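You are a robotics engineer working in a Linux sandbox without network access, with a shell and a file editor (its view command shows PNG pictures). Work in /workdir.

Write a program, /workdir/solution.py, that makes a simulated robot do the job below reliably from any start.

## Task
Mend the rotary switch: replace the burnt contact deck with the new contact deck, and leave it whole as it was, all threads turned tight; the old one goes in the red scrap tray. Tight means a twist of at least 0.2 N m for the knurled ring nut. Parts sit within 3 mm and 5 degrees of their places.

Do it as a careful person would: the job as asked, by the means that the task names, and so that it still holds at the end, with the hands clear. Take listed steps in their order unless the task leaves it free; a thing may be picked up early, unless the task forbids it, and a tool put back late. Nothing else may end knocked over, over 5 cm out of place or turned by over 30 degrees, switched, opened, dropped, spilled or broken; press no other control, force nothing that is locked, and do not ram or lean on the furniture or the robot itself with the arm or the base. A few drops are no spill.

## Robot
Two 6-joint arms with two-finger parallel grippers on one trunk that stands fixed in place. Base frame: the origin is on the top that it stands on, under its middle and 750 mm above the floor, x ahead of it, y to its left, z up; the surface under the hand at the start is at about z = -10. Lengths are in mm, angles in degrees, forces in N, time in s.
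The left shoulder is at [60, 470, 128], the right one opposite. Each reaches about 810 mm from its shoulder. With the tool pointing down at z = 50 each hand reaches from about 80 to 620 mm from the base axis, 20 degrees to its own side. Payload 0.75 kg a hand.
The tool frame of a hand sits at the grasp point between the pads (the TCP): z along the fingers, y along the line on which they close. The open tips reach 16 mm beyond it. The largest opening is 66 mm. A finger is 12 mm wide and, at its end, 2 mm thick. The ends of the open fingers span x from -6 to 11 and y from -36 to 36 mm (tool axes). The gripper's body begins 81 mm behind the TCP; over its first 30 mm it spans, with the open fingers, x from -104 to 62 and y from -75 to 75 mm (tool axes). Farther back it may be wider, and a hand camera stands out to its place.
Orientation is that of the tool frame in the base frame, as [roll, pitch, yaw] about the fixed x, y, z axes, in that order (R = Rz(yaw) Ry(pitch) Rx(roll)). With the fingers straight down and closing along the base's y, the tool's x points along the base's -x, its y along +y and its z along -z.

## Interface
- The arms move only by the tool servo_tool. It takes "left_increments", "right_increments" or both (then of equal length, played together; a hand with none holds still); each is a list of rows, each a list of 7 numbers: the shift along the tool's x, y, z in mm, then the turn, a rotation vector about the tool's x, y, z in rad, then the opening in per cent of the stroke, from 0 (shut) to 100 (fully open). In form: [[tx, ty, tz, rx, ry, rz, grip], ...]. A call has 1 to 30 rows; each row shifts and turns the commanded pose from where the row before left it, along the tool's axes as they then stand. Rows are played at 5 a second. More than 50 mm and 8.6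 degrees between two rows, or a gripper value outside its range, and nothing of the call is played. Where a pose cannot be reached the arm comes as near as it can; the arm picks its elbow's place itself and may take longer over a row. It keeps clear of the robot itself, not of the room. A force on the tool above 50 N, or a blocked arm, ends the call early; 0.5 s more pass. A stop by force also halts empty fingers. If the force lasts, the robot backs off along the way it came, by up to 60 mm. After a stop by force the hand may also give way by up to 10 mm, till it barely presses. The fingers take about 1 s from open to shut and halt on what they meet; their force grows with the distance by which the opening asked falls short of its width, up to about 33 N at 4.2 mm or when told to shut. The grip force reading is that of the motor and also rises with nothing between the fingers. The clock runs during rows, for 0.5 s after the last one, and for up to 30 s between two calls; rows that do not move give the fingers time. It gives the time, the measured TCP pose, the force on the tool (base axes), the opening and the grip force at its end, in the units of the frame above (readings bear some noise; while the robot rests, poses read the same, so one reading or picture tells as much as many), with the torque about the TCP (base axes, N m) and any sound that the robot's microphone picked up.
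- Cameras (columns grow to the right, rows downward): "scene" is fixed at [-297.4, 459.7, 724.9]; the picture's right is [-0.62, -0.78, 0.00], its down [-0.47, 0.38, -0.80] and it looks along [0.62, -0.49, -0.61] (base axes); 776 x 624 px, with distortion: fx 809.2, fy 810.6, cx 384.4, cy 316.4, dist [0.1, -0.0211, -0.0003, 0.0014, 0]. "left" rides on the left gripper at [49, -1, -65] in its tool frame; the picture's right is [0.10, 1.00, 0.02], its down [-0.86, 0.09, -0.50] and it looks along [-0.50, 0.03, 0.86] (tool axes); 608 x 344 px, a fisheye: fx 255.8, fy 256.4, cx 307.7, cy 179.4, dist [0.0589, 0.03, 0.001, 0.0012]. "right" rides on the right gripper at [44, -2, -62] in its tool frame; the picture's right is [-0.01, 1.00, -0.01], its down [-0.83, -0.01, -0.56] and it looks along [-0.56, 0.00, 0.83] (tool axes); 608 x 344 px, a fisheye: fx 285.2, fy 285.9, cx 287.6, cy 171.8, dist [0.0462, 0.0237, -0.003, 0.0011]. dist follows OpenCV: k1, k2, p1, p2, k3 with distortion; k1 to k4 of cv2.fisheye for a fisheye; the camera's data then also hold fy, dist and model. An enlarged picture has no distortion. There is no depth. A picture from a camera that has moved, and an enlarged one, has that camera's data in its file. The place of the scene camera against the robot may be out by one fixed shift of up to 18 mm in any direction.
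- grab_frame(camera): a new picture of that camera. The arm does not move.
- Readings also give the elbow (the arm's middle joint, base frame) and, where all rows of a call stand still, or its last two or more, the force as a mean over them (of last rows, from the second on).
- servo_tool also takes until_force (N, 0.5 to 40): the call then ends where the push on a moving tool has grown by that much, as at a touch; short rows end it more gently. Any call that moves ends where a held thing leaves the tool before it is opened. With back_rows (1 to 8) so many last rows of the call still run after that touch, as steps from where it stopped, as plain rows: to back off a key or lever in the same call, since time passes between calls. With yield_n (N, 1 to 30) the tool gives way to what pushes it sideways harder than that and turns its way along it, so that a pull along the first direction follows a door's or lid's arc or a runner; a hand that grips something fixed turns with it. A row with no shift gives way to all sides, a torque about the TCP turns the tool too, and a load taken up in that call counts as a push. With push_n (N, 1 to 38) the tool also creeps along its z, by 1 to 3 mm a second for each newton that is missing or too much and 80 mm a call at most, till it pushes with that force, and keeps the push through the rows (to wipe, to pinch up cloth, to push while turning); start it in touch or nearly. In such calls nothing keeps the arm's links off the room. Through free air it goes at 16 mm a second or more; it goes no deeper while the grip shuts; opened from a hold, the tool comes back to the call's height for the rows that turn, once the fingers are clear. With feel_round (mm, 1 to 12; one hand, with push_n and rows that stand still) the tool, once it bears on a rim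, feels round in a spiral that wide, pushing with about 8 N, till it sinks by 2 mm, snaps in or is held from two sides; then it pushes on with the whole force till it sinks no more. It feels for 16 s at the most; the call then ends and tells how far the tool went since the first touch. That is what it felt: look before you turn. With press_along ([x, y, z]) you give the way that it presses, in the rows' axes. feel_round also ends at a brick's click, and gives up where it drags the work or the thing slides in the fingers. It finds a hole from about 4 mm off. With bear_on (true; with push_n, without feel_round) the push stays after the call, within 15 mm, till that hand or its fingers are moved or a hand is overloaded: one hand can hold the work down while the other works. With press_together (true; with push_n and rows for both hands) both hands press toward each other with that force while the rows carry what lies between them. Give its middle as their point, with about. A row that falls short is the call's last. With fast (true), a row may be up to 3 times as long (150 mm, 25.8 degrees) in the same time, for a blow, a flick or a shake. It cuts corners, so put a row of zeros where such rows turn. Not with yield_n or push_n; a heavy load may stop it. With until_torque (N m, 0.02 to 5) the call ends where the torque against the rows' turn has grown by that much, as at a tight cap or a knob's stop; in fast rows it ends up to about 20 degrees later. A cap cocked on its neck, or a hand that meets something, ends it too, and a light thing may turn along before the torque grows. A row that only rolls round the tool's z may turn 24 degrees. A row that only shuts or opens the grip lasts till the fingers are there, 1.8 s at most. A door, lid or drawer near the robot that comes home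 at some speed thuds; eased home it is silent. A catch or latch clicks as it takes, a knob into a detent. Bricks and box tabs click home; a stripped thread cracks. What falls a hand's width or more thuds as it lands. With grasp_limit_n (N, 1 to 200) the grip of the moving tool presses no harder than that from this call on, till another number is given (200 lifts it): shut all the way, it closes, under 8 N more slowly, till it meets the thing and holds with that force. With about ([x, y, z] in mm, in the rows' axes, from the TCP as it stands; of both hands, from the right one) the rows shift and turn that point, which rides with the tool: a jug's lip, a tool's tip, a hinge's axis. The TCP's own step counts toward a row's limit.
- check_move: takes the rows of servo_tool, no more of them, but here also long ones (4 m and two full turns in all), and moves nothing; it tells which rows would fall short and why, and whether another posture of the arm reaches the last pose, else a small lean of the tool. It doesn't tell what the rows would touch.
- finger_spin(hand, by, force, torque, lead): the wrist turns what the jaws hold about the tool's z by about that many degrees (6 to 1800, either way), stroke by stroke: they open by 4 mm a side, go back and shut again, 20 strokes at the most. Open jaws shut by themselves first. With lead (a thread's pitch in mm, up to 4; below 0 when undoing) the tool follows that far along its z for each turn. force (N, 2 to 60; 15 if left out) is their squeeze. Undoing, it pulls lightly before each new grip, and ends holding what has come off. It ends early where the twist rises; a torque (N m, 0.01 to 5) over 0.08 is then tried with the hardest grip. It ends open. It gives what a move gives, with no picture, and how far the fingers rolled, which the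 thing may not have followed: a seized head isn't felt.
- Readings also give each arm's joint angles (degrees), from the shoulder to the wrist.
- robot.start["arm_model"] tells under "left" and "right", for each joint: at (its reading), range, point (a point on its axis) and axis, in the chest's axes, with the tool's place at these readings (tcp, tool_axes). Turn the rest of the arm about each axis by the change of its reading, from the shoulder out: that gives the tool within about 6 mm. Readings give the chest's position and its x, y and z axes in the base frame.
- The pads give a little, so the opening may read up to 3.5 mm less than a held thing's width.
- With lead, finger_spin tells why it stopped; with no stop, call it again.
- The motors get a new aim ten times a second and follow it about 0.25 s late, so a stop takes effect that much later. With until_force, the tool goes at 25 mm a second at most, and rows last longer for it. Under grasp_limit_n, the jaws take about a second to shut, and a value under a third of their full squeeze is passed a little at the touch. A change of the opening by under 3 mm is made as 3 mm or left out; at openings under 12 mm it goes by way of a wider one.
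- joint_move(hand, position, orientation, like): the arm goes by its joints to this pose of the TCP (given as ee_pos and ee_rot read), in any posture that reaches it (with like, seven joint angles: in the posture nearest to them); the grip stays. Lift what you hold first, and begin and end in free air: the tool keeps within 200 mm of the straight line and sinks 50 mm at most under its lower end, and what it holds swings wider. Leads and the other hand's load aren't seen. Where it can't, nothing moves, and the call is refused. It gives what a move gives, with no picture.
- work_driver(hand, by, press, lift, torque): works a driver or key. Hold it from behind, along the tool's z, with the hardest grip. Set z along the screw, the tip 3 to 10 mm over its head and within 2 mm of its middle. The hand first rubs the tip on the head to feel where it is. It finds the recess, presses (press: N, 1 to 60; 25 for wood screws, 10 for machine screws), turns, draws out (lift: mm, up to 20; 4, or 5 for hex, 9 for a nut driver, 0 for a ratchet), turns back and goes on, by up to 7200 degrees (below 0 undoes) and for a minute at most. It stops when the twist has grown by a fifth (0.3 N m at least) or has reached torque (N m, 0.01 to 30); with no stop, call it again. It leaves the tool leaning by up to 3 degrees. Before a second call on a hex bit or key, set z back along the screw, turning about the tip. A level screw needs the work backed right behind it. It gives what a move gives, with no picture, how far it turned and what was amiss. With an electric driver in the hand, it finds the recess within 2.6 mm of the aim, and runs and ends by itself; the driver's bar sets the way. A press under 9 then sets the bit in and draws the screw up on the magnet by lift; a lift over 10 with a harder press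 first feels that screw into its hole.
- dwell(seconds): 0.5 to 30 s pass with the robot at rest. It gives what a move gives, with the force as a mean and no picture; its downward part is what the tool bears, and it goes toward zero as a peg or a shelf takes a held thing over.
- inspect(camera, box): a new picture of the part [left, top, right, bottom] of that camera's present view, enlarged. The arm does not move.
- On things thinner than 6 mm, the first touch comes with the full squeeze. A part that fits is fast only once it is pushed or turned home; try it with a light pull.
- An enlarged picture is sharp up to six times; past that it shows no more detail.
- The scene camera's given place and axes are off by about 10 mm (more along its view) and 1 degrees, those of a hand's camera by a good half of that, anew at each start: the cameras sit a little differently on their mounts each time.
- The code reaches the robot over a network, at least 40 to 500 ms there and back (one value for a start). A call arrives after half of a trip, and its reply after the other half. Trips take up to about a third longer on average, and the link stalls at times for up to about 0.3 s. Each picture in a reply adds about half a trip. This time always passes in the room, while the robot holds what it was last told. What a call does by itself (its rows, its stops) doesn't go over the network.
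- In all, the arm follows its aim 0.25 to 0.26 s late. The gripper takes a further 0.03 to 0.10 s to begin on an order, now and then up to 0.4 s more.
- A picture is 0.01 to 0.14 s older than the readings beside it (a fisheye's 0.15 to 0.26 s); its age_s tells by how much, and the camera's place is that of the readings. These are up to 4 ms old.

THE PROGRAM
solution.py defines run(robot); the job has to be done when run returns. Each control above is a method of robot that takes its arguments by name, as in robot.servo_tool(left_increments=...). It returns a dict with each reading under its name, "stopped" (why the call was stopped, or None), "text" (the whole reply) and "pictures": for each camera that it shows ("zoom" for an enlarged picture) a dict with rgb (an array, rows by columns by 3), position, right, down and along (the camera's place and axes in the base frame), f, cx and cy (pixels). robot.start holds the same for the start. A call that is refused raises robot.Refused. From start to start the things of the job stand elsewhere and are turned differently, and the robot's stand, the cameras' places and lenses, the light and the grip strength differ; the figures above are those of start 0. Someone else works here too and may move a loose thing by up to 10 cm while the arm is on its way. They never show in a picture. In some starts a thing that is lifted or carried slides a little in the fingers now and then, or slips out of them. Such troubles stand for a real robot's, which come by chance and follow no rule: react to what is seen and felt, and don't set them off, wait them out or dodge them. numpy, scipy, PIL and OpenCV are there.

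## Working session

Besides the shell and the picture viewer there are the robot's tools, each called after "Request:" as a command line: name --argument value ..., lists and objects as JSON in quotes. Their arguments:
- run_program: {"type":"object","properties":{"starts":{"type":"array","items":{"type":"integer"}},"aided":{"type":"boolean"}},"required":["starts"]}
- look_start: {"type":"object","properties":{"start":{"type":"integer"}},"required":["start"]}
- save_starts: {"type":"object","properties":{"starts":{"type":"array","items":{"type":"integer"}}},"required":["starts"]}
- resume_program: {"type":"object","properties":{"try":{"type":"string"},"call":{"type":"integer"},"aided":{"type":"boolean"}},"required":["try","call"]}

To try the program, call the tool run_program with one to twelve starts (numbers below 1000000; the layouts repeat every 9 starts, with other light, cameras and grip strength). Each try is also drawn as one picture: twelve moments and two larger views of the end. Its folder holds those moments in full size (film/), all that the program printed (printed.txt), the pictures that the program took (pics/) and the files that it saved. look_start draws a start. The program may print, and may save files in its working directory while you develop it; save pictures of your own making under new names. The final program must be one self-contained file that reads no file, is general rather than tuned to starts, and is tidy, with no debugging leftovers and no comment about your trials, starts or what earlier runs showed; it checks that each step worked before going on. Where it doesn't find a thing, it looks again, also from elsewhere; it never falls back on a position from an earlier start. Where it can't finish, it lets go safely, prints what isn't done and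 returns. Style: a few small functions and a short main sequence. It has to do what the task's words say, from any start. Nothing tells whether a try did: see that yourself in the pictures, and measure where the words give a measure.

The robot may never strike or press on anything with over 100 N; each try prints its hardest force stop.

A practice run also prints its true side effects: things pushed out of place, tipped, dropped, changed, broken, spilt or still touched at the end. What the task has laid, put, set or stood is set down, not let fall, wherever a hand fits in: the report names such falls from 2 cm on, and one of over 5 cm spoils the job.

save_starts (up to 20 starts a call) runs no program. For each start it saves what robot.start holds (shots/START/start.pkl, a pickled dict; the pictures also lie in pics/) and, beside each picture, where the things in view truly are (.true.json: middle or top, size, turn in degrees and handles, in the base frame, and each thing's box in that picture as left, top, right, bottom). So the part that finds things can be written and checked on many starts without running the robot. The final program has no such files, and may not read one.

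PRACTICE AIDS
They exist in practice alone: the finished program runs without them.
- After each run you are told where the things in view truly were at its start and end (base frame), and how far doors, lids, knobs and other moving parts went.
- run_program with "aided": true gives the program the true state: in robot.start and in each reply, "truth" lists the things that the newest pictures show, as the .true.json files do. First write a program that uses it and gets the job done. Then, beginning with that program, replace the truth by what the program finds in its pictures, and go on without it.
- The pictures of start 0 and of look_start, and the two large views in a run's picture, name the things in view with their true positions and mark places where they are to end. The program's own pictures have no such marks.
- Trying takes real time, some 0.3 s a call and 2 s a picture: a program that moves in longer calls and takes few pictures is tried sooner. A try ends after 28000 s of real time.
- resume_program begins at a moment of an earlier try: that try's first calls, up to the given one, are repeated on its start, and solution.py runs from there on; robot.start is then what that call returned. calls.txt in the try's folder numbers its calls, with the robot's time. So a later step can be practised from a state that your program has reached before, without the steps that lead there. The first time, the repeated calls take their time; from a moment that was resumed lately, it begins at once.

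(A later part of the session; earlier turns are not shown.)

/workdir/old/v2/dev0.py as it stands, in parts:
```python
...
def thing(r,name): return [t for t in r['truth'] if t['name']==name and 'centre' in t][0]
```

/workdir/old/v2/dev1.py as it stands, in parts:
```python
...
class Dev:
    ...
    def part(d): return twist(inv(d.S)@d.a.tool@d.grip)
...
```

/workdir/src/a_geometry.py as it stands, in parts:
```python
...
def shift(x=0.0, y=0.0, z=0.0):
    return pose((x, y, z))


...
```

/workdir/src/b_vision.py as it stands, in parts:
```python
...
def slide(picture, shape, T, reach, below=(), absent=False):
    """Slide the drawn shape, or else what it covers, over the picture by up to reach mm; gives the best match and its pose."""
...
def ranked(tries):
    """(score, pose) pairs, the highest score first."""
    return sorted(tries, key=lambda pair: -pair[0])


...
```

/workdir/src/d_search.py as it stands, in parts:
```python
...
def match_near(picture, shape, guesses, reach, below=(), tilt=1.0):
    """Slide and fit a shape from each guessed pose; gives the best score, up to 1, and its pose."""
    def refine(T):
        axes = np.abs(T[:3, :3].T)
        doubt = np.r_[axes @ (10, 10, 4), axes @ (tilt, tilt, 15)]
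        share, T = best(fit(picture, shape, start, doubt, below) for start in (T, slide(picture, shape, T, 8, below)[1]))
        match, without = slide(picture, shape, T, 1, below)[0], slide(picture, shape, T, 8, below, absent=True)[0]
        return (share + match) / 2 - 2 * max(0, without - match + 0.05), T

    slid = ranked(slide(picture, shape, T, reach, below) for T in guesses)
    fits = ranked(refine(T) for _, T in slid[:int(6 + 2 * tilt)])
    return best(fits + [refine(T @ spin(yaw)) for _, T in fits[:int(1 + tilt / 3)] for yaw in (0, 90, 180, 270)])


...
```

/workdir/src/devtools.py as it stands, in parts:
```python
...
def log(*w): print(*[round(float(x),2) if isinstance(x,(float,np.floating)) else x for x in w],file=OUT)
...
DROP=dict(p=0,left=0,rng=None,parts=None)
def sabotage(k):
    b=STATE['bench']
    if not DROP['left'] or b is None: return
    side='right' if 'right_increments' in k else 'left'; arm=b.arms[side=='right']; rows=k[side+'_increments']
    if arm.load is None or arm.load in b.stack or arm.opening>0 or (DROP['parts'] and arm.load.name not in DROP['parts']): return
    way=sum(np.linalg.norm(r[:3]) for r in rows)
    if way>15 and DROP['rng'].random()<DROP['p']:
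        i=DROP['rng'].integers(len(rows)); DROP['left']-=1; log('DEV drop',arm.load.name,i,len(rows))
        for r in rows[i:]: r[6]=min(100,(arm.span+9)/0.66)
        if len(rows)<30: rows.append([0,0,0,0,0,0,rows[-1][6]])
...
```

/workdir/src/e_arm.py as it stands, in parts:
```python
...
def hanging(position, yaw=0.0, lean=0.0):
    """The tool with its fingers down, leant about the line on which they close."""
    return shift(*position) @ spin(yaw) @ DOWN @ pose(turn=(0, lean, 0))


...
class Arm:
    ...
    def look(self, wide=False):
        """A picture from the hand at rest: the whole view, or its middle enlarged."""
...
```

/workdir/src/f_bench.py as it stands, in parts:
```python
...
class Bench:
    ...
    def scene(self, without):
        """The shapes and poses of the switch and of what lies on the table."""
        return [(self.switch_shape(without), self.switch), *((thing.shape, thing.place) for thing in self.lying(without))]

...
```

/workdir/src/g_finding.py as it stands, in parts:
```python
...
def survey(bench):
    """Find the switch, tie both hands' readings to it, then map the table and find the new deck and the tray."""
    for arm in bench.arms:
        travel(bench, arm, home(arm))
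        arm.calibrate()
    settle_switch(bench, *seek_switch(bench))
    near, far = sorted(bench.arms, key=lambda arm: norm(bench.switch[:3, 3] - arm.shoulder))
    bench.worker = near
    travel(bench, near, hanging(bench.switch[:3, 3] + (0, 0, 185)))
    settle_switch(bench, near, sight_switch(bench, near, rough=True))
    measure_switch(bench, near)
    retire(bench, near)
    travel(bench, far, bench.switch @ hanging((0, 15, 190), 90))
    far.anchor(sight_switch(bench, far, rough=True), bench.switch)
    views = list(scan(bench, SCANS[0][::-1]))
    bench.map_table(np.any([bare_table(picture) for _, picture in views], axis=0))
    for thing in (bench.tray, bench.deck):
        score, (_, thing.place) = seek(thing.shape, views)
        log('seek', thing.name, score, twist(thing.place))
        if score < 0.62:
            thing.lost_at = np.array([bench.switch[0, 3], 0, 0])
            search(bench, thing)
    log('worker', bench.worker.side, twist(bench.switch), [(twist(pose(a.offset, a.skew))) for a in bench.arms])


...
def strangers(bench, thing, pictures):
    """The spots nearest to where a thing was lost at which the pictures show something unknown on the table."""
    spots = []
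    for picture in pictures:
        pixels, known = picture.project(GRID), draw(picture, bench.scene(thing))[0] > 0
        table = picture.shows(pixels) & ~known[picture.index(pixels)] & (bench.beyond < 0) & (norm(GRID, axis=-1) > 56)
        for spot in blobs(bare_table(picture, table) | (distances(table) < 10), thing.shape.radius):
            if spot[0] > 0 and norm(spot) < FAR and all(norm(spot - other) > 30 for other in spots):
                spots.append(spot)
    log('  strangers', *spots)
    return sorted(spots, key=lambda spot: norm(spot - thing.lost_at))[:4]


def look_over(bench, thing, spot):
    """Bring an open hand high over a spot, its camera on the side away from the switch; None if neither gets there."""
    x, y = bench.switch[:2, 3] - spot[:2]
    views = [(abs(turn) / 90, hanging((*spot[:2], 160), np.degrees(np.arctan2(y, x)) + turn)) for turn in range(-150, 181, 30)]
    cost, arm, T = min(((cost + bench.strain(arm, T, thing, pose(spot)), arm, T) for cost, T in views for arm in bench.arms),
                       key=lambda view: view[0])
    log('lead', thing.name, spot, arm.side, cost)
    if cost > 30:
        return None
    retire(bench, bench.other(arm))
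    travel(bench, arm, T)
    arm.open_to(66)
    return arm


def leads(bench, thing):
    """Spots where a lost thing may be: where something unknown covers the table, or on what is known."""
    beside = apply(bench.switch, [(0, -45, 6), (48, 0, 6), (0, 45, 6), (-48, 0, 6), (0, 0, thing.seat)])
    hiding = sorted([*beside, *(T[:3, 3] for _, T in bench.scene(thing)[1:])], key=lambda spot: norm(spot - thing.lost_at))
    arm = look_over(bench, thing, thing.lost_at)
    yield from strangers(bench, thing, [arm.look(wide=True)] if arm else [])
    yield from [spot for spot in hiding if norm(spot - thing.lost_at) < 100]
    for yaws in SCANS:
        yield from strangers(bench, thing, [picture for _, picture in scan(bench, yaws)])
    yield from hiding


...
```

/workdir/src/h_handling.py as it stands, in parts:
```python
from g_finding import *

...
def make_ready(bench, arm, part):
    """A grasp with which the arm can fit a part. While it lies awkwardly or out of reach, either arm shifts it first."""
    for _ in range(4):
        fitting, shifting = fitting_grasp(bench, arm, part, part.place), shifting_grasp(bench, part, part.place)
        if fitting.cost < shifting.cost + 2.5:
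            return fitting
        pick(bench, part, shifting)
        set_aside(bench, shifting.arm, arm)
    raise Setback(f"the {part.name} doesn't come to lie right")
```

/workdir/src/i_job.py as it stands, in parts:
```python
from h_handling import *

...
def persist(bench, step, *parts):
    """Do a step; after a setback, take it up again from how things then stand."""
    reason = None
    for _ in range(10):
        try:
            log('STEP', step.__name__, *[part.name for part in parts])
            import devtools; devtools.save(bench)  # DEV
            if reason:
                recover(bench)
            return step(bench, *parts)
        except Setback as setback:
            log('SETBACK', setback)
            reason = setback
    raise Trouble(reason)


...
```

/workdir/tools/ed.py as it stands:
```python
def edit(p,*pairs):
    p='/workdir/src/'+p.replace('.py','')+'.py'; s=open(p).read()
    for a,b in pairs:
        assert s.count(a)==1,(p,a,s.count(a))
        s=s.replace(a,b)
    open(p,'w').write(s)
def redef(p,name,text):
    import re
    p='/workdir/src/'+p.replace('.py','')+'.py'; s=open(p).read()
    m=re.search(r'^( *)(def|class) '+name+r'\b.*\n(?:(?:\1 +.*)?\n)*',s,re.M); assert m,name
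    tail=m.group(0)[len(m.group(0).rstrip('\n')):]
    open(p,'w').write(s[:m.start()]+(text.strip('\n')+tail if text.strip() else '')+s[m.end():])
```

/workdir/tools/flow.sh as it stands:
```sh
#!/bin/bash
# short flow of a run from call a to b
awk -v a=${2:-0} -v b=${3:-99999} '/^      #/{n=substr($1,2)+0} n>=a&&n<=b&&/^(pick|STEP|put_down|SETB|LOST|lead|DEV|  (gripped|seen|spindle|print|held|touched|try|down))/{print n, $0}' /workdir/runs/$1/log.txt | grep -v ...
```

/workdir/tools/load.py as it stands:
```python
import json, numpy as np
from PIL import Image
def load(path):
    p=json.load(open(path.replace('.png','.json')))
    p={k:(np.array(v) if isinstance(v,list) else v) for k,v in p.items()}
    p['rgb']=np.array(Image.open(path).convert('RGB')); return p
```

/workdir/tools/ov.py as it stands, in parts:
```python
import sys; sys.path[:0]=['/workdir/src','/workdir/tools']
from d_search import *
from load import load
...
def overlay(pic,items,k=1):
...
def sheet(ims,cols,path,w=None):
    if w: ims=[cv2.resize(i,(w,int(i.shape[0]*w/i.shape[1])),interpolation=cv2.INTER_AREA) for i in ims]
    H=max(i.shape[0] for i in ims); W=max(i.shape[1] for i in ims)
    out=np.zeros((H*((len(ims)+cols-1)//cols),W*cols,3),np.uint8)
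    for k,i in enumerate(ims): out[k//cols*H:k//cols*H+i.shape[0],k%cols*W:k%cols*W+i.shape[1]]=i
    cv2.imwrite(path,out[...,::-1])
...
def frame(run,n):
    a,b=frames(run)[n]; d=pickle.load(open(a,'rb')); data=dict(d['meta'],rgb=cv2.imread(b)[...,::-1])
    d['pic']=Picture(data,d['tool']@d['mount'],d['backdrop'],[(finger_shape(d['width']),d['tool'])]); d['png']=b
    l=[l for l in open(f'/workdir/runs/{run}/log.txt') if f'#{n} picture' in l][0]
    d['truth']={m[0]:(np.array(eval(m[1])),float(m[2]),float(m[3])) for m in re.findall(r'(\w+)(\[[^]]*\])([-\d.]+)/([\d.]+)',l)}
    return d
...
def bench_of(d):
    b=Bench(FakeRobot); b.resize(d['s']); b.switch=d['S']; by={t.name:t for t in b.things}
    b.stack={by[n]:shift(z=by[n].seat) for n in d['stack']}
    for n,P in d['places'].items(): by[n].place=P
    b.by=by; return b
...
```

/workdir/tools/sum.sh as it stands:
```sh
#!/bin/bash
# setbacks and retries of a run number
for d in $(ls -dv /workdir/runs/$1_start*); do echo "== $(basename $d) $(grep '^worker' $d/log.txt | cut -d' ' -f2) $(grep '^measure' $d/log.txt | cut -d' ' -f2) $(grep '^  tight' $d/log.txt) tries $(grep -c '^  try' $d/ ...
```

```bash
cd /workdir && tools/flow.sh 035_start46 598 2000 'STEP|  seen ring' | head -70; echo; tools/flow.sh 036_start49 598 2000 'STEP|  seen knob' | head -90
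```

```text
608 pick left ring nut -120.0 0.0 0.42 [123.6 28.1 -4.5 0.0 0.1 90. ]
614 seen more (0,) 0.84 [117.6 27.8 9.7] 179.33
614 SETBACK the ring nut calls for another grasp
620 pick right ring nut -30.0 180.0 13.44 [117.6 27.8 9.7 -67.0 166.5 0.7]
628 seen more (0,) 0.83 [121.8 28.0 7.7] 179.19
634 seen more (0,) 0.79 [121.8 27.4 8.2] 178.44
648 gripped 26.0 26.66 [-1.7 -0.7 -0.8 0.2 -0.1 -0.0]
651 held ring nut 0.8 moved [-0.34 -0.0 0.7 -0.1 0.4 0. ] in tool [-0.1 -0.1 7.5] w 26.0
651 put_down right ring nut [204.03 -16.0 10.5 68.7 -166.0 -0.3] 179.64
656 held ring nut 0.81 moved [-0.0 0.0 0.1 -0.3 -0.0 0. ] in tool [-0.1 -0.1 7.7] w 25.8
672 touched at [-1.49 0.7 2.2 -0.3 -0.2 0.0]
674 pick right ring nut -90.0 135.0 8.96 [204.5 -14.4 8.3 68.7 -166.1 -0.9]
686 seen more (0,) 0.83 [203.9 -15.2 9.6] 179.77
700 gripped 24.8 26.46 [-3.8 -0.5 1.8 -0.2 -0.2 0. ]
703 held ring nut 0.86 moved [-0.0 -2.2 -0.1 0.2 0.0 0. ] in tool [5.7 -0.0 13.3] w 24.7
703 put_down right ring nut [171.71 40.2 13.4 41.8 -101.0 -100.6] 90.24
708 held ring nut 0.7 moved [0.05 -1.7 0.5 -0.0 0.0 -0. ] in tool [6.5 -0.0 14.9] w 24.7
724 touched at [1.08 -0.8 2.7 -0.4 0.3 -0.4]
726 pick left ring nut 90.0 62.0 3.19 [169.0 41.4 12.5 42.3 -100.3 -101.0]
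734 seen more (0,) 0.65 [170.1 41.7 11.0] 89.57
734 seen more (20, 45) 0.09 [170.1 41.7 11.0] 89.57
741 seen more (0,) 0.41 [196.9 -86.1 10.1] 89.55
741 seen more (20, 45) -0.02 [196.9 -86.1 10.1] 89.55
741 SETBACK the ring nut is not where it was
747 lead ring nut [170.15 41.7 0. ] left 0.48
753 lead ring nut [172. 48. 0.] left 0.46
757 seen more (0,) 0.74 [171.5 40.9 12.2] 89.62
757 pick left ring nut -0.0 62.0 3.17 [171.5 40.9 12.2 -35.3 -84.5 -35.6]
762 seen more (0,) 0.68 [170.5 41.4 10.5] 89.16
762 seen more (20, 45) 0.14 [170.5 41.4 10.5] 89.16
769 seen more (0,) 0.41 [199.2 -85.2 8.9] 89.07
769 seen more (20, 45) -0.02 [199.2 -85.2 8.9] 89.07
769 SETBACK the ring nut is not where it was
775 lead ring nut [170.56 41.4 0. ] left 0.48
781 lead ring nut [172. 48. 0.] left 0.46
785 seen more (0,) 0.73 [171.6 40.9 12.8] 89.67
785 pick left ring nut -0.0 62.0 3.18 [171.6 40.9 12.8 -34.0 -84.9 -34.6]
790 seen more (0,) 0.67 [170.1 41.8 11.0] 89.52
790 seen more (20, 45) 0.14 [170.1 41.8 11.0] 89.52
796 seen more (0,) 0.42 [196.5 -84.4 9.7] 89.49
796 seen more (20, 45) -0.01 [196.5 -84.4 9.7] 89.49
796 SETBACK the ring nut is not where it was
802 lead ring nut [170.15 41.8 0. ] left 0.48
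808 lead ring nut [172. 48. 0.] left 0.46
812 seen more (0,) 0.74 [171.7 41. 13.1] 90.09
812 pick left ring nut -0.0 62.0 3.2 [171.77 41. 13.1 -34.4 -85.2 -34.7]
817 seen more (0,) 0.47 [170.3 41.8 10.7] 89.37
817 seen more (20, 45) 0.1 [170.38 41.8 10.7] 89.37
823 seen more (0,) 0.4 [197.72 -82.1 9.6] 89.27
823 seen more (20, 45) -0.03 [197.7 -82.1 9.6] 89.27
823 SETBACK the ring nut is not where it was
829 lead ring nut [170.38 41.8 0. ] left 0.48
835 lead ring nut [172. 48. 0.] left 0.46
839 seen more (0,) 0.72 [171.6 41.1 12.7] 89.77
839 pick left ring nut -0.0 62.0 3.19 [171.6 41.1 12.7 -34.2 -85.0 -34.6]
844 seen more (0,) 0.67 [170.9 41.3 10.1] 89.1
844 seen more (20, 45) 0.18 [170.9 41.3 10.1] 89.1
852 seen more (0,) 0.37 [201. -90.2 8.6] 89.07
852 seen more (20, 45) -0.03 [201. -90.2 8.6] 89.07
852 SETBACK the ring nut is not where it was
858 lead ring nut [170.95 41.3 0. ] left 0.48
864 lead ring nut [172. 48. 0.] left 0.46
868 seen more (0,) 0.77 [171.8 41.1 13.2] 90.26
868 pick left ring nut 90.0 62.0 3.2 [171.82 41.1 13.2 42.1 -101.2 -101.1 ]
873 seen more (0,) 0.5 [170.27 41.7 10.9] 89.57
873 seen more (20, 45) 0.02 [170.2 41.7 10.9] 89.57
879 seen more (0,) 0.39 [197.5 -84.1 9.4] 89.53
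879 seen more (20, 45) -0.07 [197.5 -84.1 9.4] 89.53
879 SETBACK the ring nut is not where it was
885 lead ring nut [170.27 41.7 0. ] left 0.48

731 spindle knob 0.06 [-0.3 0.0 15.0 -0.0 -0.1 -0.4]
731 spindle knob 0.16 [-0.3 0.1 6.7 -0.0 -0.1 91.5]
731 lead knob [237.84 93.9 0. ] left 0.32
735 lead knob [300. 160. 0.] left 0.4
740 seen more (0,) 0.65 [288.1 146.2 29.1] 179.27
740 seen more (20, 45) 0.77 [288.6 147.3 34.5] 162.96
740 pick left knob -90.0 180.0 13.75 [288.6 147.3 34.5 148.3 -76.3 -17.3]
744 seen more (0,) 0.63 [287.4 145.7 31.8] 160.03
748 seen more (0,) 0.52 [288. 145.3 32.5] 159.63
759 gripped 18.4 21.3 [1.01 -0.4 -1.1 0.1 0.2 -0.0]
762 held knob 0.55 moved [0.3 -0.6 -1.6 1.7 -0.1 -0.2] in tool [2.7 0.0 -9.5] w 18.4
762 put_down left knob [240.78 236.4 28.1 -155.9 89.6 0.2] 179.84
767 held knob 0.5 moved [0.09 0.1 0.3 0.1 0.1 0.2] in tool [2.7 0.1 -9.2] w 18.4
781 touched at [2.12 1.0 3.1 0.1 0.6 0.1]
783 pick left knob 180.0 160.0 9.41 [240.9 234.0 25.0 155.8 -89.8 0.8 ]
802 gripped 46.4 46.8 [0.57 0.6 -1.5 -0.1 0.0 0.1 ]
805 held knob 0.76 moved [0.0 -0.8 1.1 0.0 0.2 -0.0] in tool [9.9 0.8 -6.1] w 46.4
805 put_down left knob [227.41 233.5 17.4 -143.8 -18.9 -92.1] 114.72
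810 held knob 0.73 moved [0.0 -0.0 0.1 0.0 0.3 0.0] in tool [9.9 0.8 -5.9] w 46.4
825 touched at [-2.55 1.9 4.4 0.5 -0.0 -0.5]
827 pick left knob 180.0 118.0 8.49 [230.8 232.4 13.2 -143.6 -20.1 -91.9]
833 seen more (0,) 0.74 [228.5 226.2 14.1] 114.81
836 seen more (0,) 0.75 [228.6 226.3 14.6] 114.69
845 gripped 46.4 46.8 [-0.37 -1.5 -0.8 0.3 -0.1 0.3]
848 held knob 0.42 moved [0.3 -0.9 0.8 0.6 0.0 0.2 ] in tool [18.2 0.9 2.8] w 46.4
848 put_down left knob [142.72 197.2 13.9 -135.3 -18.1 -101.8] 106.0
853 held knob 0.41 moved [-0.0 -0.0 0.0 0.1 0.3 0.2 ] in tool [18.2 0.9 2.9 ] w 46.4
862 touched at [-1.32 -3.9 -1.9 -0.1 0.4 0.9]
864 pick left knob -0.0 62.0 4.02 [139.4 200.4 13.2 -134.7 -16.7 -102.0]
870 seen more (0,) 0.77 [145.0 194.8 14.6] 102.44
873 seen more (0,) 0.73 [144.6 194.9 14.7 ] 102.25
886 gripped 46.4 46.8 [-0.51 1. -1.2 -0.1 0.4 0.6]
889 held knob 0.82 moved [-0.2 -0.5 -0.2 0.2 0.4 -0.2] in tool [-18.3 -0.6 22.2] w 46.4
889 put_down left knob [235.92 235.7 3.0 -23.7 -3.5 -163.6] 16.53
894 held knob 0.74 moved [-0.4 -0.1 -0.4 -0.1 -0.0 -0.1] in tool [-18.5 -0.7 22.9] w 46.4
911 touched at [-3.79 1.5 -6.1 -0.0 0.2 -0.2]
913 pick left knob 90.0 0.0 1.32 [238.1 234.7 -3.9 -23.3 -3.4 -163.9]
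919 seen more (0,) 0.82 [237.8 225.1 -4.5] 2.54
931 gripped 12.8 13.15 [-0.2 0.2 -1.6 -0.1 -0.1 -0.2]
934 held knob 0.75 moved [-0.8 0.5 -0.6 -0.3 -0.3 -0.5 ] in tool [1.2 0.0 32.0] w 12.8
934 put_down left knob [239.49 236.7 0.0 -0.4 -0.1 -150.5 ] 0.35
937 held knob 0.76 moved [0.0 -0.5 0.3 -1.5 -0.0 -0.0] in tool [1.7 0.0 31.7] w 12.8
949 touched at [1.28 -0.9 -2.8 -0.2 -0.3 -0.2]
951 SETBACK the knob doesn't come to lie right
963 pick left knob 90.0 0.0 0.24 [237.8 236.9 -2.8 -0.9 0.0 -150.8 ]
969 seen more (0,) 0.05 [295.1 231.6 4.5] 44.0
969 seen more (20, 45) 0.15 [310.4 215.9 31.3] 160.0
969 SETBACK the knob is not where it was
975 lead knob [237.87 236.9 -0. ] left 0.19
981 lead knob [436. -32. 0.] right 48.93
981 lead knob [440. -160. 0.] right 0.45
989 seen more (0,) 0.11 [408.9 -104.1 15.4] 105.58
989 seen more (20, 45) 0.24 [385.5 -126.1 35.8] 123.47
989 lead knob [444. -212. 0.] right 0.45
995 seen more (0,) -0.09 [409.9 -213.5 0.0] 0.0
995 seen more (20, 45) 0.26 [394.8 -209.6 30.2] 136.33
995 lead knob [388. -284. 0.] right 0.41
1000 seen more (0,) 0.06 [390.7 -229.4 28.4] 178.79
1000 seen more (20, 45) 0.2 [380.6 -229.01 39.4 ] 146.13
1000 lead knob [226.33 140.5 6. ] left 0.06
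1008 seen more (0,) -0.63 [268.9 166.4 20.3] 106.79
1008 seen more (20, 45) -0.62 [268.9 166.4 20.3] 106.79
1035 lead knob [196. 208. 0.] left 0.04
1040 seen more (0,) -0.73 [196.6 249.5 -0. ] 0.0
1040 seen more (20, 45) -0.61 [196.6 249.5 -0. ] 0.0
1040 lead knob [300. 260. 0.] left 0.35
1045 seen more (0,) 0.17 [314.6 284.2 0.0] 0.04
1045 seen more (20, 45) 0.21 [326.2 271.9 2.6 ] 8.0
1045 lead knob [312. 224. 0.] left 0.38
1050 seen more (0,) 0.25 [372.7 235.1 12.1] 104.82
1050 seen more (20, 45) 0.27 [372.7 235.1 12.1] 104.82
1050 lead knob [236. 332. 0.] left 26.65
1055 pick left knob 90.0 20.0 1.42 [234.8 329.8 -0.9 0.1 0.2 -153.8]
1072 gripped 12.8 13.15 [-0.2 -0.0 -0.4 -0.0 0.1 -0.4]
1075 held knob 0.86 moved [-0.0 -0.4 -0.2 -0.6 -0.2 -0.4] in tool [-3.7 0.0 32. ] w 12.8
1075 put_down left knob [239.52 236.7 0.0 -0.2 -0.0 -150.4] 0.22
1080 held knob 0.85 moved [-0.0 -0.1 0.0 -0.2 0.0 -0.0] in tool [-3.5 0.0 31.9] w 12.8
1093 touched at [-1.91 6. -3.4 0.3 -0.0 0.6]
1101 pick left knob 90.0 0.0 0.24 [244.1 232.4 -3.3 -0.2 -0.6 -149.8]
1114 gripped 12.8 13.15 [-1.1 1.1 -1.0 -0.2 0.0 -0.3]
1117 held knob 0.75 moved [-0.1 -0.8 -0.2 -1.4 -0.0 -0.4] in tool [1.6 0.1 32.7 ] w 12.8
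1122 held knob 0.81 moved [-0.0 0.0 -0.4 -0.3 0.0 -0.0] in tool [1.6 0.1 33.1] w 12.8
1127 try 0 [0. 0.] [0.43 0.0 102.5 -0.1 -0.1 -0.0]
1136 down [1.33 0.4 88.5 -0.0 -0.1 -0.0] 91.5 [3.1 -4.8 14.7]
1157 spindle knob 0.84 [0.1 0.7 0.8 -0.4 0. -0.4 ]
```

```bash
cd /workdir && cat > /tmp/c.py <<'E'
import sys; sys.path.insert(0,'/workdir/tools')
from ov import *
ims=[]
for n in (734,741,769,817):
    d=frame('035_start46',n); b=bench_of(d); P=d['places']['ring nut']; sh=b.nut.shape; below=b.scene(b.nut)
    m,T=slide(d['pic'],sh,P,8,below); s,T2=fit(d['pic'],sh,T,(4,4,4,1,1,1),below);s0,T0=fit(d['pic'],sh,P,(4,4,4,1,1,1),below)
    print(n,m,s,s0,slide(d['pic'],sh,T2,1,below)[0],slide(d['pic'],sh,T2,8,below,absent=True)[0],slide(d['pic'],sh,P,40,below)[0])
    ims.append(overlay(d['pic'],[(sh,T2)],1))
for n in (969,981): ims.append(cv2.imread(frame('036_start49',n)['png'])[...,::-1])
sheet(ims,3,'/tmp/a.png',560)
E
python /tmp/c.py; tools/flow.sh 035_start46 885 1200 'STEP' | grep -E "pick|SETB|grip|put_|touch" | tail -22
```

```text
734 0.4896945059299469 0.71875 0.7956989247311828 0.4857485890388489 -0.00013011618284508586 0.4896945059299469
741 0.4588489234447479 0.8165137614678899 0.8165137614678899 0.4522005319595337 -1.93554260476958e-05 0.45894888043403625
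769 0.46597352623939514 0.8256880733944955 0.8440366972477065 0.4596264064311981 6.721951649524271e-05 0.4659733176231384
817 0.48749324679374695 0.6210526315789474 0.7956989247311828 0.48427721858024597 -0.00013001917977817357 0.48749324679374695
895 pick left ring nut 90.0 62.0 3.2 [171.62 41.4 13.3 43.0 -99.9 -100. ]
907 SETBACK the ring nut is not where it was
923 pick left ring nut -90.0 62.0 3.18 [171.6 40.9 12.4 -85.1 -34.3 34.1]
935 SETBACK the ring nut is not where it was
951 pick left ring nut 90.0 62.0 3.19 [171.9 40.9 13.2 43.0 -99.6 -100.1]
977 gripped 24.8 26.46 [2.0 1.6 -1.6 -0.0 0.3 0.2]
980 put_down left ring nut [168. 138.49 2.4 -0.0 26.2 178.0] 16.75
1001 touched at [0.6 1.19 -6.5 -0.4 -0.4 -0.1]
1003 pick left ring nut 120.0 0.0 1.14 [167.4 135.4 -3.4 0.6 25.4 177.9 ]
1022 gripped 26.5 26.66 [0.4 -0.1 -0.1 0.0 0.0 -0.1]
1025 put_down left ring nut [168. 140. 0. 0.02 0.0 180. ] 0.02
1040 touched at [0.5 2.12 -0.8 0.5 0.1 -0.1]
1048 pick left ring nut 120.0 0.0 0.22 [167.5 137.8 -0.8 -0.2 0.9 179.8]
1064 gripped 26.4 26.66 [-0.2 -6.4 0.8 0.7 0.0 -0.0]
```

View /tmp/a.png

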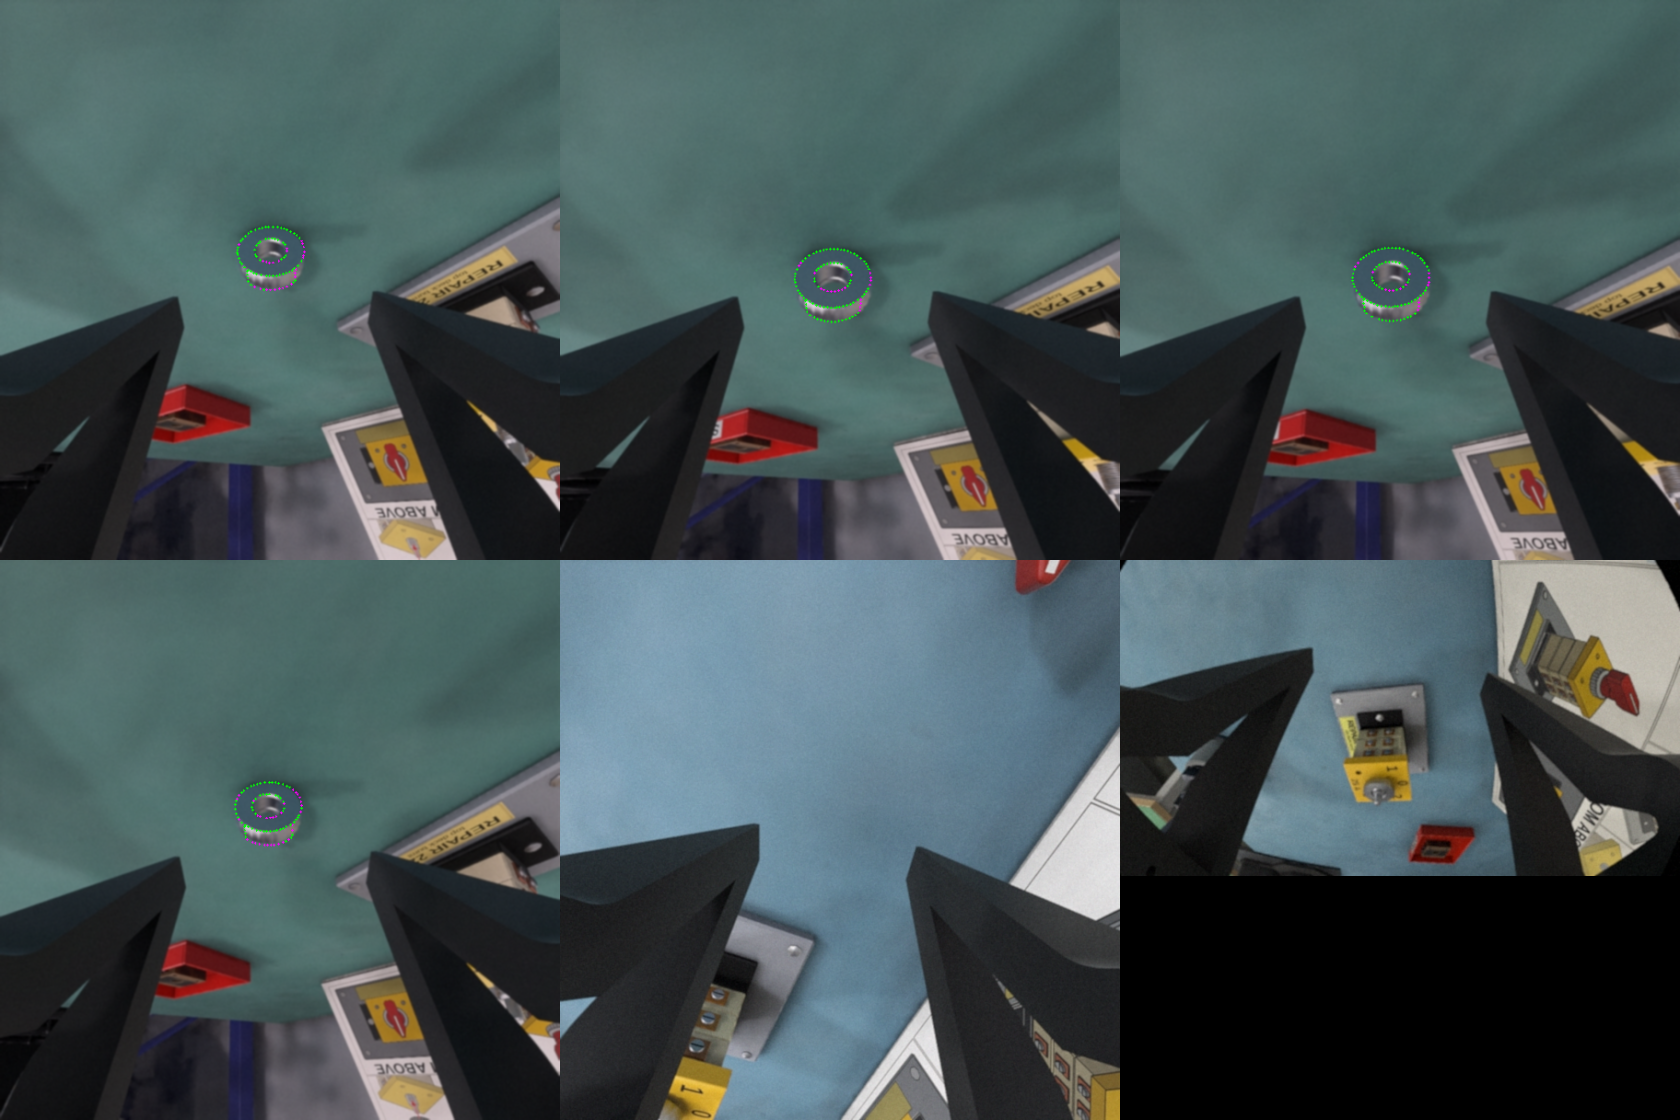

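```bash
cd /workdir && tools/flow.sh 035_start46 726 742; cat > /tmp/c.py <<'E'
import sys; sys.path.insert(0,'/workdir/tools')
from ov import *
for n in (741,):
    d=frame('035_start46',n); b=bench_of(d); P=d['places']['ring nut']; sh=b.nut.shape; below=b.scene(b.nut)
    print(P[:3,3],[(r,slide(d['pic'],sh,P,r,below)[0],slide(d['pic'],sh,P,r,below)[1][:3,3]) for r in (8,40)])
    print(match_near(d['pic'],sh,[P],40,below))
E
python /tmp/c.py
```

```text
726 pick left ring nut 90.0 62.0 3.19 [169.0 41.4 12.5 42.3 -100.3 -101.0]
734 seen ring nut 0.67 [-1.0 -1.5 -0.5 -0.2 -1.5 -0.1 ]
734 seen more (0,) 0.65 [170.1 41.7 11.0] 89.57
734 seen more (20, 45) 0.09 [170.1 41.7 11.0] 89.57
741 seen ring nut 0.4 [69.17 0.6 -110.9 2.1 -2.1 -90. ]
741 seen more (0,) 0.41 [196.9 -86.1 10.1] 89.55
741 seen more (20, 45) -0.02 [196.9 -86.1 10.1] 89.55
741 SETBACK the ring nut is not where it was
741 STEP screw_on ring nut
[170.15  41.78  11.01] [(8, 0.4588489234447479, array([172.26,  41.  ,  11.01])), (40, 0.45894888043403625, array([204.66, -75.6 ,  11.01]))]
(np.float64(0.39286183033670696), array([[  0.73,   0.  ,  -0.68, 197.23],
       [  0.68,   0.01,   0.73, -84.5 ],
       [  0.01,  -1.  ,   0.01,   9.99],
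       [  0.  ,   0.  ,   0.  ,   1.  ]]))
```

```bash
cd /workdir && cat > /tmp/e.py <<'E'
import sys; sys.path.insert(0,'/workdir/tools')
from ed import *
edit('d_search',('fits = ranked(refine(T) for _, T in slid[:int(6 + 2 * tilt)])','fits = ranked([refine(guesses[0]), *(refine(T) for _, T in slid[:int(6 + 2 * tilt)])])'))
edit('g_finding',('''    views = [(abs(turn) / 90, hanging((*spot[:2], 160), np.degrees(np.arctan2(y, x)) + turn)) for turn in range(-150, 181, 30)]
''','''    views = [(abs(turn) / 90, hanging((*spot[:2], 175), np.degrees(np.arctan2(y, x)) + turn) @ shift(x=45))
             for turn in range(-150, 181, 30)]
'''),('thing.lost_at))[:4]','thing.lost_at))[:8]'),
('''    yield from strangers(bench, thing, [arm.look(wide=True)] if arm else [])
    yield from [spot for spot in hiding if norm(spot - thing.lost_at) < 100]
''','''    at_once = strangers(bench, thing, [arm.look(wide=True)] if arm else [])
    yield from [spot for spot in at_once + hiding if norm(spot - thing.lost_at) < 135]
'''))
edit('devtools',('def sabotage(k):','''MOVE=dict(p=0,rng=None)
def misplace(bench,part):
    if part in bench.stack or not MOVE['p'] or MOVE['rng'].random()>MOVE['p']: return
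    a,r=MOVE['rng'].uniform(0,6.283),MOVE['rng'].uniform(40,100); P=part.place.copy(); P[:2,3]+=(r*np.cos(a),r*np.sin(a))
    if np.linalg.norm((P-bench.switch)[:2,3])<110 or np.linalg.norm(P[:2,3])<140 or bench.beyond[tuple(np.round((P[:2,3]-(-60,-520))/4).astype(int))]>-60: return
    part.place=P; log('DEV misplace',part.name,r)
def sabotage(k):'''))
edit('h_handling',('''    for _ in range(4):
        fitting,''','''    import devtools; devtools.misplace(bench, part)  # DEV
    for _ in range(4):
        fitting,'''))
E
python /tmp/e.py; cat > tools/dev_move.py <<'E'
import sys; sys.path.insert(0,'/workdir/src')
import i_job, devtools, numpy as np
def run(robot):
    devtools.MOVE.update(p=0.75,rng=np.random.default_rng(int(abs(sum(robot.start['left_ee_pos']))*100)+0))
    i_job.run(robot)
E
cp tools/dev_move.py solution.py
```

```text
(no output)
```

Request:
run_program --starts '[51,52,53,54]' --aided true

```text
start 51: the program ran to its end; ended at 1168 s after 882 calls; force stops 0; side effects: none; picture: runs/037_start51/film.png
truly, at the start (base frame, mm): new contact deck middle [200.0, -138.0, 4.0], turned -80.0 degrees; scale plate middle [310.0, 11.0, 64.0], turned -101.0 degrees; knurled ring nut middle [310.0, 11.0, 73.0], turned 38.0 degrees; pointer knob middle [311.0, 11.0, 93.0], turned -101.0 degrees; burnt contact deck middle [310.0, 11.0, 52.0], turned -101.0 degrees; red scrap tray top [435.0, -273.0, 0.0], turned -128.0 degrees; switch leaflet middle [477.0, 76.0, 134.0], turned -100.0 degrees; red scrap tray middle [435.0, -273.0, 8.0], turned -128.0 degrees
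truly, at the end (base frame, mm): new contact deck middle [310.0, 11.0, 52.0], turned -101.0 degrees; scale plate middle [311.0, 11.0, 64.0], turned -102.0 degrees; knurled ring nut middle [310.0, 11.0, 73.0], turned -162.0 degrees; pointer knob middle [311.0, 11.0, 93.0], turned -101.0 degrees; burnt contact deck middle [434.0, -273.0, 8.0], turned 141.0 degrees; red scrap tray top [435.0, -273.0, 0.0], turned -128.0 degrees; red scrap tray middle [435.0, -273.0, 8.0], turned -128.0 degrees; switch leaflet middle [483.0, 71.0, 134.0], turned -98.0 degrees

start 52: the program ran to its end; ended at 1435 s after 966 calls; force stops 0; side effects: none; picture: runs/037_start52/film.png
truly, at the start (base frame, mm): new contact deck middle [119.0, -58.0, 4.0], turned -100.0 degrees; scale plate middle [326.0, 17.0, 65.0], turned -100.0 degrees; knurled ring nut middle [326.0, 17.0, 76.0], turned 168.0 degrees; pointer knob middle [327.0, 17.0, 94.0], turned -100.0 degrees; burnt contact deck middle [326.0, 17.0, 53.0], turned -100.0 degrees; red scrap tray top [364.0, -237.0, 0.0], turned -105.0 degrees; switch leaflet middle [506.0, 65.0, 134.0], turned -98.0 degrees; red scrap tray middle [364.0, -237.0, 8.0], turned -105.0 degrees
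truly, at the end (base frame, mm): new contact deck middle [326.0, 17.0, 53.0], turned -99.0 degrees; scale plate middle [325.0, 18.0, 65.0], turned -100.0 degrees; knurled ring nut middle [326.0, 17.0, 74.0], turned -134.0 degrees; pointer knob middle [327.0, 17.0, 94.0], turned -99.0 degrees; burnt contact deck middle [361.0, -241.0, 8.0], turned 164.0 degrees; red scrap tray top [364.0, -237.0, 0.0], turned -105.0 degrees; red scrap tray middle [364.0, -237.0, 8.0], turned -105.0 degrees; switch leaflet middle [506.0, 65.0, 134.0], turned -98.0 degrees

start 53: the program ran to its end; ended at 2340 s after 1665 calls; force stops 0; side effects: none; picture: runs/037_start53/film.png
truly, at the start (base frame, mm): new contact deck middle [248.0, -45.0, 1.0], turned -114.0 degrees; scale plate middle [292.0, 84.0, 61.0], turned -87.0 degrees; knurled ring nut middle [292.0, 84.0, 72.0], turned -58.0 degrees; pointer knob middle [293.0, 84.0, 90.0], turned -87.0 degrees; burnt contact deck middle [292.0, 84.0, 49.0], turned -87.0 degrees; red scrap tray top [411.0, -163.0, -3.0], turned -88.0 degrees; switch leaflet middle [485.0, 187.0, 122.0], turned -78.0 degrees; red scrap tray middle [411.0, -163.0, 5.0], turned -88.0 degrees
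truly, at the end (base frame, mm): new contact deck middle [292.0, 84.0, 49.0], turned -87.0 degrees; scale plate middle [291.0, 84.0, 61.0], turned -87.0 degrees; knurled ring nut middle [292.0, 84.0, 70.0], turned -37.0 degrees; pointer knob middle [293.0, 84.0, 90.0], turned -87.0 degrees; burnt contact deck middle [411.0, -159.0, 5.0], turned -177.0 degrees; red scrap tray top [411.0, -163.0, -3.0], turned -88.0 degrees; switch leaflet middle [485.0, 187.0, 122.0], turned -78.0 degrees; red scrap tray middle [411.0, -163.0, 5.0], turned -88.0 degrees
Stopped: the knob is not seated. Not done: put_on knob

start 54: the program ran to its end; ended at 1113 s after 809 calls; force stops 0; side effects: none; picture: runs/037_start54/film.png
truly, at the start (base frame, mm): new contact deck middle [193.0, -26.0, -2.0], turned -24.0 degrees; scale plate middle [300.0, 106.0, 60.0], turned -82.0 degrees; knurled ring nut middle [300.0, 106.0, 71.0], turned -3.0 degrees; pointer knob middle [301.0, 106.0, 90.0], turned -82.0 degrees; burnt contact deck middle [300.0, 106.0, 48.0], turned -82.0 degrees; red scrap tray top [287.0, -186.0, -6.0], turned -86.0 degrees; switch leaflet middle [494.0, 223.0, 114.0], turned -85.0 degrees; red scrap tray middle [287.0, -186.0, 1.0], turned -86.0 degrees
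truly, at the end (base frame, mm): new contact deck middle [300.0, 105.0, 48.0], turned -84.0 degrees; scale plate middle [300.0, 105.0, 60.0], turned -84.0 degrees; knurled ring nut middle [300.0, 106.0, 69.0], turned 35.0 degrees; pointer knob middle [301.0, 106.0, 90.0], turned -82.0 degrees; burnt contact deck middle [282.0, -188.0, 2.0], turned -176.0 degrees; red scrap tray top [287.0, -186.0, -6.0], turned -86.0 degrees; red scrap tray middle [287.0, -186.0, 1.0], turned -86.0 degrees; switch leaflet middle [494.0, 223.0, 114.0], turned -85.0 degrees
```

```bash
cd /workdir && tools/sum.sh 037; for s in 51 52 53 54; do echo == $s; tools/flow.sh 037_start$s 0 1100 | grep -E "lead|DEV|pick|SETB" | cut -c1-70 | tail -n +5| tr '\n' ';' | sed 's/ring nut/nut/g; s/scale plate/plate/g; s/new deck/deck/g; s/SETBACK the//g'; echo; done;  tools/flow.sh 037_start53 900 1150 | grep -E "spindle|SETB"
```

```text
== 037_start51 left 0.99   tight 0.5 0.07 0.36 tries 4
#659 put_on knob | SETBACK the knob calls for another grasp
== 037_start52 left 1.0   tight 0.49 0.04 0.36 tries 6
#437 put_on scale plate | SETBACK the scale plate calls for another grasp
#455 put_on scale plate | SETBACK the scale plate calls for another grasp
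#467 put_on scale plate | SETBACK the scale plate is not where it was
#565 screw_on ring nut | SETBACK the ring nut is not where it was
#593 screw_on ring nut | SETBACK the ring nut is not where it was
#829 put_on knob | SETBACK the knob is not seated
== 037_start53 left 0.99   tight 0.54 0.05 0.36 tries 24
#509 screw_on ring nut | SETBACK the ring nut is not where it was
#699 put_on knob | SETBACK the knob is not seated
#883 put_on knob | SETBACK the knob doesn't go onto the spindle
#926 put_on knob | SETBACK the knob is not where it was
#954 put_on knob | SETBACK the knob is not where it was
#1102 put_on knob | SETBACK the knob is not seated
#1167 put_on knob | SETBACK the knob calls for another grasp
#1179 put_on knob | SETBACK the knob calls for another grasp
#1329 put_on knob | SETBACK the knob doesn't go onto the spindle
#1478 put_on knob | SETBACK the knob is not seated
#1656 put_on knob | SETBACK the knob is not seated
== 037_start54 left 1.03   tight 0.56 0.04 0.36 tries 4
#542 screw_on ring nut | SETBACK the ring nut is not where it was
#570 screw_on ring nut | SETBACK the ring nut is not where it was
#598 screw_on ring nut | SETBACK the ring nut is not where it was
== 51
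347 pick right deck 180.0 0.0 0.2 [200.62 -137.1 0.1 0.0 0.1 -80.3;387 pick left deck -0.0 0.0 0.11 [167.9 6.1 0.2 -0.1 -0.3 -75.4];457 pick left plate -0.0 0.0 0.1 [319.52 213.6 0.0 -0.2 0.6 -44.;523 pick left nut 30.0 0.0 0.15 [181.6 139.8 -2.9 0.4 -0.6 -105.0;646 pick left knob 90.0 0.0 0.19 [263.6 153.2 -2.6 -0.0 -0.1 -134.6 ];659  knob calls for another grasp;665 pick left knob 180.0 118.0 8.63 [332.4 171.3 12.4 126.8 34.2 -96.5;710 pick left knob -0.0 62.0 3.8 [277.67 153.6 16.1 143.2 -0.2 -108.4 ;761 pick left knob 90.0 0.0 1.16 [270.0 156.2 7.2 24.4 3.6 -162.7 ];807 pick left knob 90.0 0.0 0.14 [262.3 153.7 -1.4 -0.1 0.0 -149.5];
== 52
357 pick left deck -0.0 0.0 0.18 [121.6 -57.6 0.7 0.0 0.1 -99.2];425 DEV misplace plate 59.32;431 pick left plate -0.0 0.0 0.13 [100.9 202.4 -0.9 -0.7 -0.4 -7;437  plate calls for another grasp;443 DEV misplace plate 61.56;449 pick left plate 180.0 0.0 0.41 [210.9 216.3 1.6 0.6 -2.5 106;455  plate calls for another grasp;461 DEV misplace plate 99.84;461 pick left plate 90.0 0.0 1.73 [220.8 108.6 2.4 1.6 3.6 -74.0;467  plate is not where it was;473 lead plate [220.84 108.6 0. ] left 0.15;479 lead plate [180. 172. 0.] left 0.13;489 pick left plate -0.0 0.0 0.11 [155.3 186.6 1.3 0.6 0.8 -73.5;555 DEV misplace nut 95.03;559 pick left nut 30.0 0.0 0.13 [215. 210.8 -2.8 -0.0 -0.0 -90.0];565  nut is not where it was;571 lead nut [215. 210.88 -0. ] left 0.0;577 lead nut [312. 192. 0.] left 0.21;582 DEV misplace nut 77.9;587 pick left nut 150.0 0.0 0.16 [321.6 268.7 -3.6 -0.0 0.3 -179.;593  nut is not where it was;599 lead nut [321.61 268.7 -0. ] left 0.29;605 lead nut [304. 188. 0.] left 0.18;610 DEV misplace nut 50.36;615 pick left nut -30.0 0.0 0.18 [349.1 219.1 -3.4 0.2 0.0 -0.0];737 pick left knob 90.0 0.0 0.13 [238.1 144.0 -2.3 0.0 0.0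 -149.9];829  knob is not seated;841 pick left knob 90.0 0.0 0.37 [328.3 21.7 86.8 -0.2 0.1 -99.7 ];886 pick left knob 90.0 0.0 0.13 [237.4 142.6 -2.1 0.1 0.5 -150.0];
== 53
316 pick right burnt deck 180.0 0.0 0.13 [169.3 44.8 -0.6 0.1 -0.4 -89;376 pick left deck -0.0 0.0 0.29 [245.5 -37.1 0.6 0.1 0.1 -114.1];443 pick left plate -0.0 0.0 0.13 [310.0 307.4 0.5 -0.3 -0.3 -44;499 DEV misplace nut 69.66;503 pick left nut -0.0 0.0 0.2 [102.81 167.1 -2.6 0.0 0.0 -90.5];509  nut is not where it was;515 lead nut [102.81 167.1 -0. ] left 0.33;521 lead nut [168. 144. 0.] left 0.26;531 pick left nut 120.0 0.0 0.22 [165.3 145.6 -2.7 -0.1 0.1 -179.;634 DEV misplace knob 41.57;638 pick left knob 90.0 0.0 0.2 [248.85 206.1 -2.0 -0.1 -0.0 -135.2];699  knob is not seated;711 pick left knob 90.0 0.0 0.47 [290.5 85.0 84.6 -0.1 0.1 -86.3];756 pick left knob 90.0 0.0 0.17 [284.2 223.6 -1.9 0.0 -0.7 -133.8];883  knob doesn't go onto the spindle;907 DEV misplace knob 67.32;913 pick left knob 90.0 0.0 0.24 [220.2 207.9 -1.7 1.3 0.6 -134.3];926  knob is not where it was;932 lead knob [283.78 227.0 -0. ] left 0.23;938 lead knob [224. 268. 0.] left 1.11;943 DEV misplace knob 93.17;948 pick left knob 90.0 0.0 0.28 [180.8 192.7 -2.2 -0.1 0.1 -131.6];954  knob is not where it was;960 lead knob [180.8 192.75 -0. ] left 0.13;966 lead knob [220. 284. 0.] left 1.6;971 DEV misplace knob 57.14;971 pick left knob 90.0 20.0 1.37 [170.4 309.7 -1.1 -0.0 0.0 -131.6];1017 pick left knob 90.0 0.0 0.16 [286.3 226.6 -2.4 -0.6 0.7 -135.4];
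== 54
331 pick right burnt deck 180.0 0.0 0.12 [146.3 57.9 0.2 -0.1 0.1 -91.;381 DEV misplace deck 54.43;389 pick left deck -0.0 0.0 0.34 [142.2 -17.1 0.1 0. 0.0 -24.5];459 DEV misplace plate 72.21;465 pick left plate -0.0 0.0 0.12 [289.8 305.8 2.0 -0. -0.3 -47.;532 DEV misplace nut 46.15;536 pick left nut -0.0 0.0 0.22 [145.8 102.3 -1.4 0.3 0.0 -89.9];542  nut is not where it was;548 lead nut [145.84 102.3 -0. ] left 0.43;554 lead nut [212. 104. 0.] left 0.38;559 DEV misplace nut 90.22;564 pick left nut -90.0 0.0 0.21 [118.4 127.9 -0.9 0.0 -0.0 0.1];570  nut is not where it was;576 lead nut [118.43 127.9 -0. ] left 0.41;582 lead nut [216. 100. 0.] left 0.39;587 DEV misplace nut 95.52;592 pick left nut 180.0 0.0 0.2 [113.86 131.4 -0.8 -0.0 -0.0 90.0;598  nut is not where it was;604 lead nut [113.86 131.4 -0. ] left 0.41;610 lead nut [216. 100. 0.] left 0.39;620 pick left nut 60.0 0.0 0.35 [204.8 102.4 -0.8 0.0 -0.0 -90.6];743 pick left knob 90.0 0.0 0.19 [249.2 239.5 -0.8 0.2 -0.1 -135.2];
926 SETBACK the knob is not where it was
954 SETBACK the knob is not where it was
1102 spindle knob 0.69 [0.2 0.7 2.7 -0.2 -0.0 0.0]
1102 SETBACK the knob is not seated
1114 spindle knob 0.69 [0.3 0.5 2.9 -0.2 -0.0 0.1]
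```

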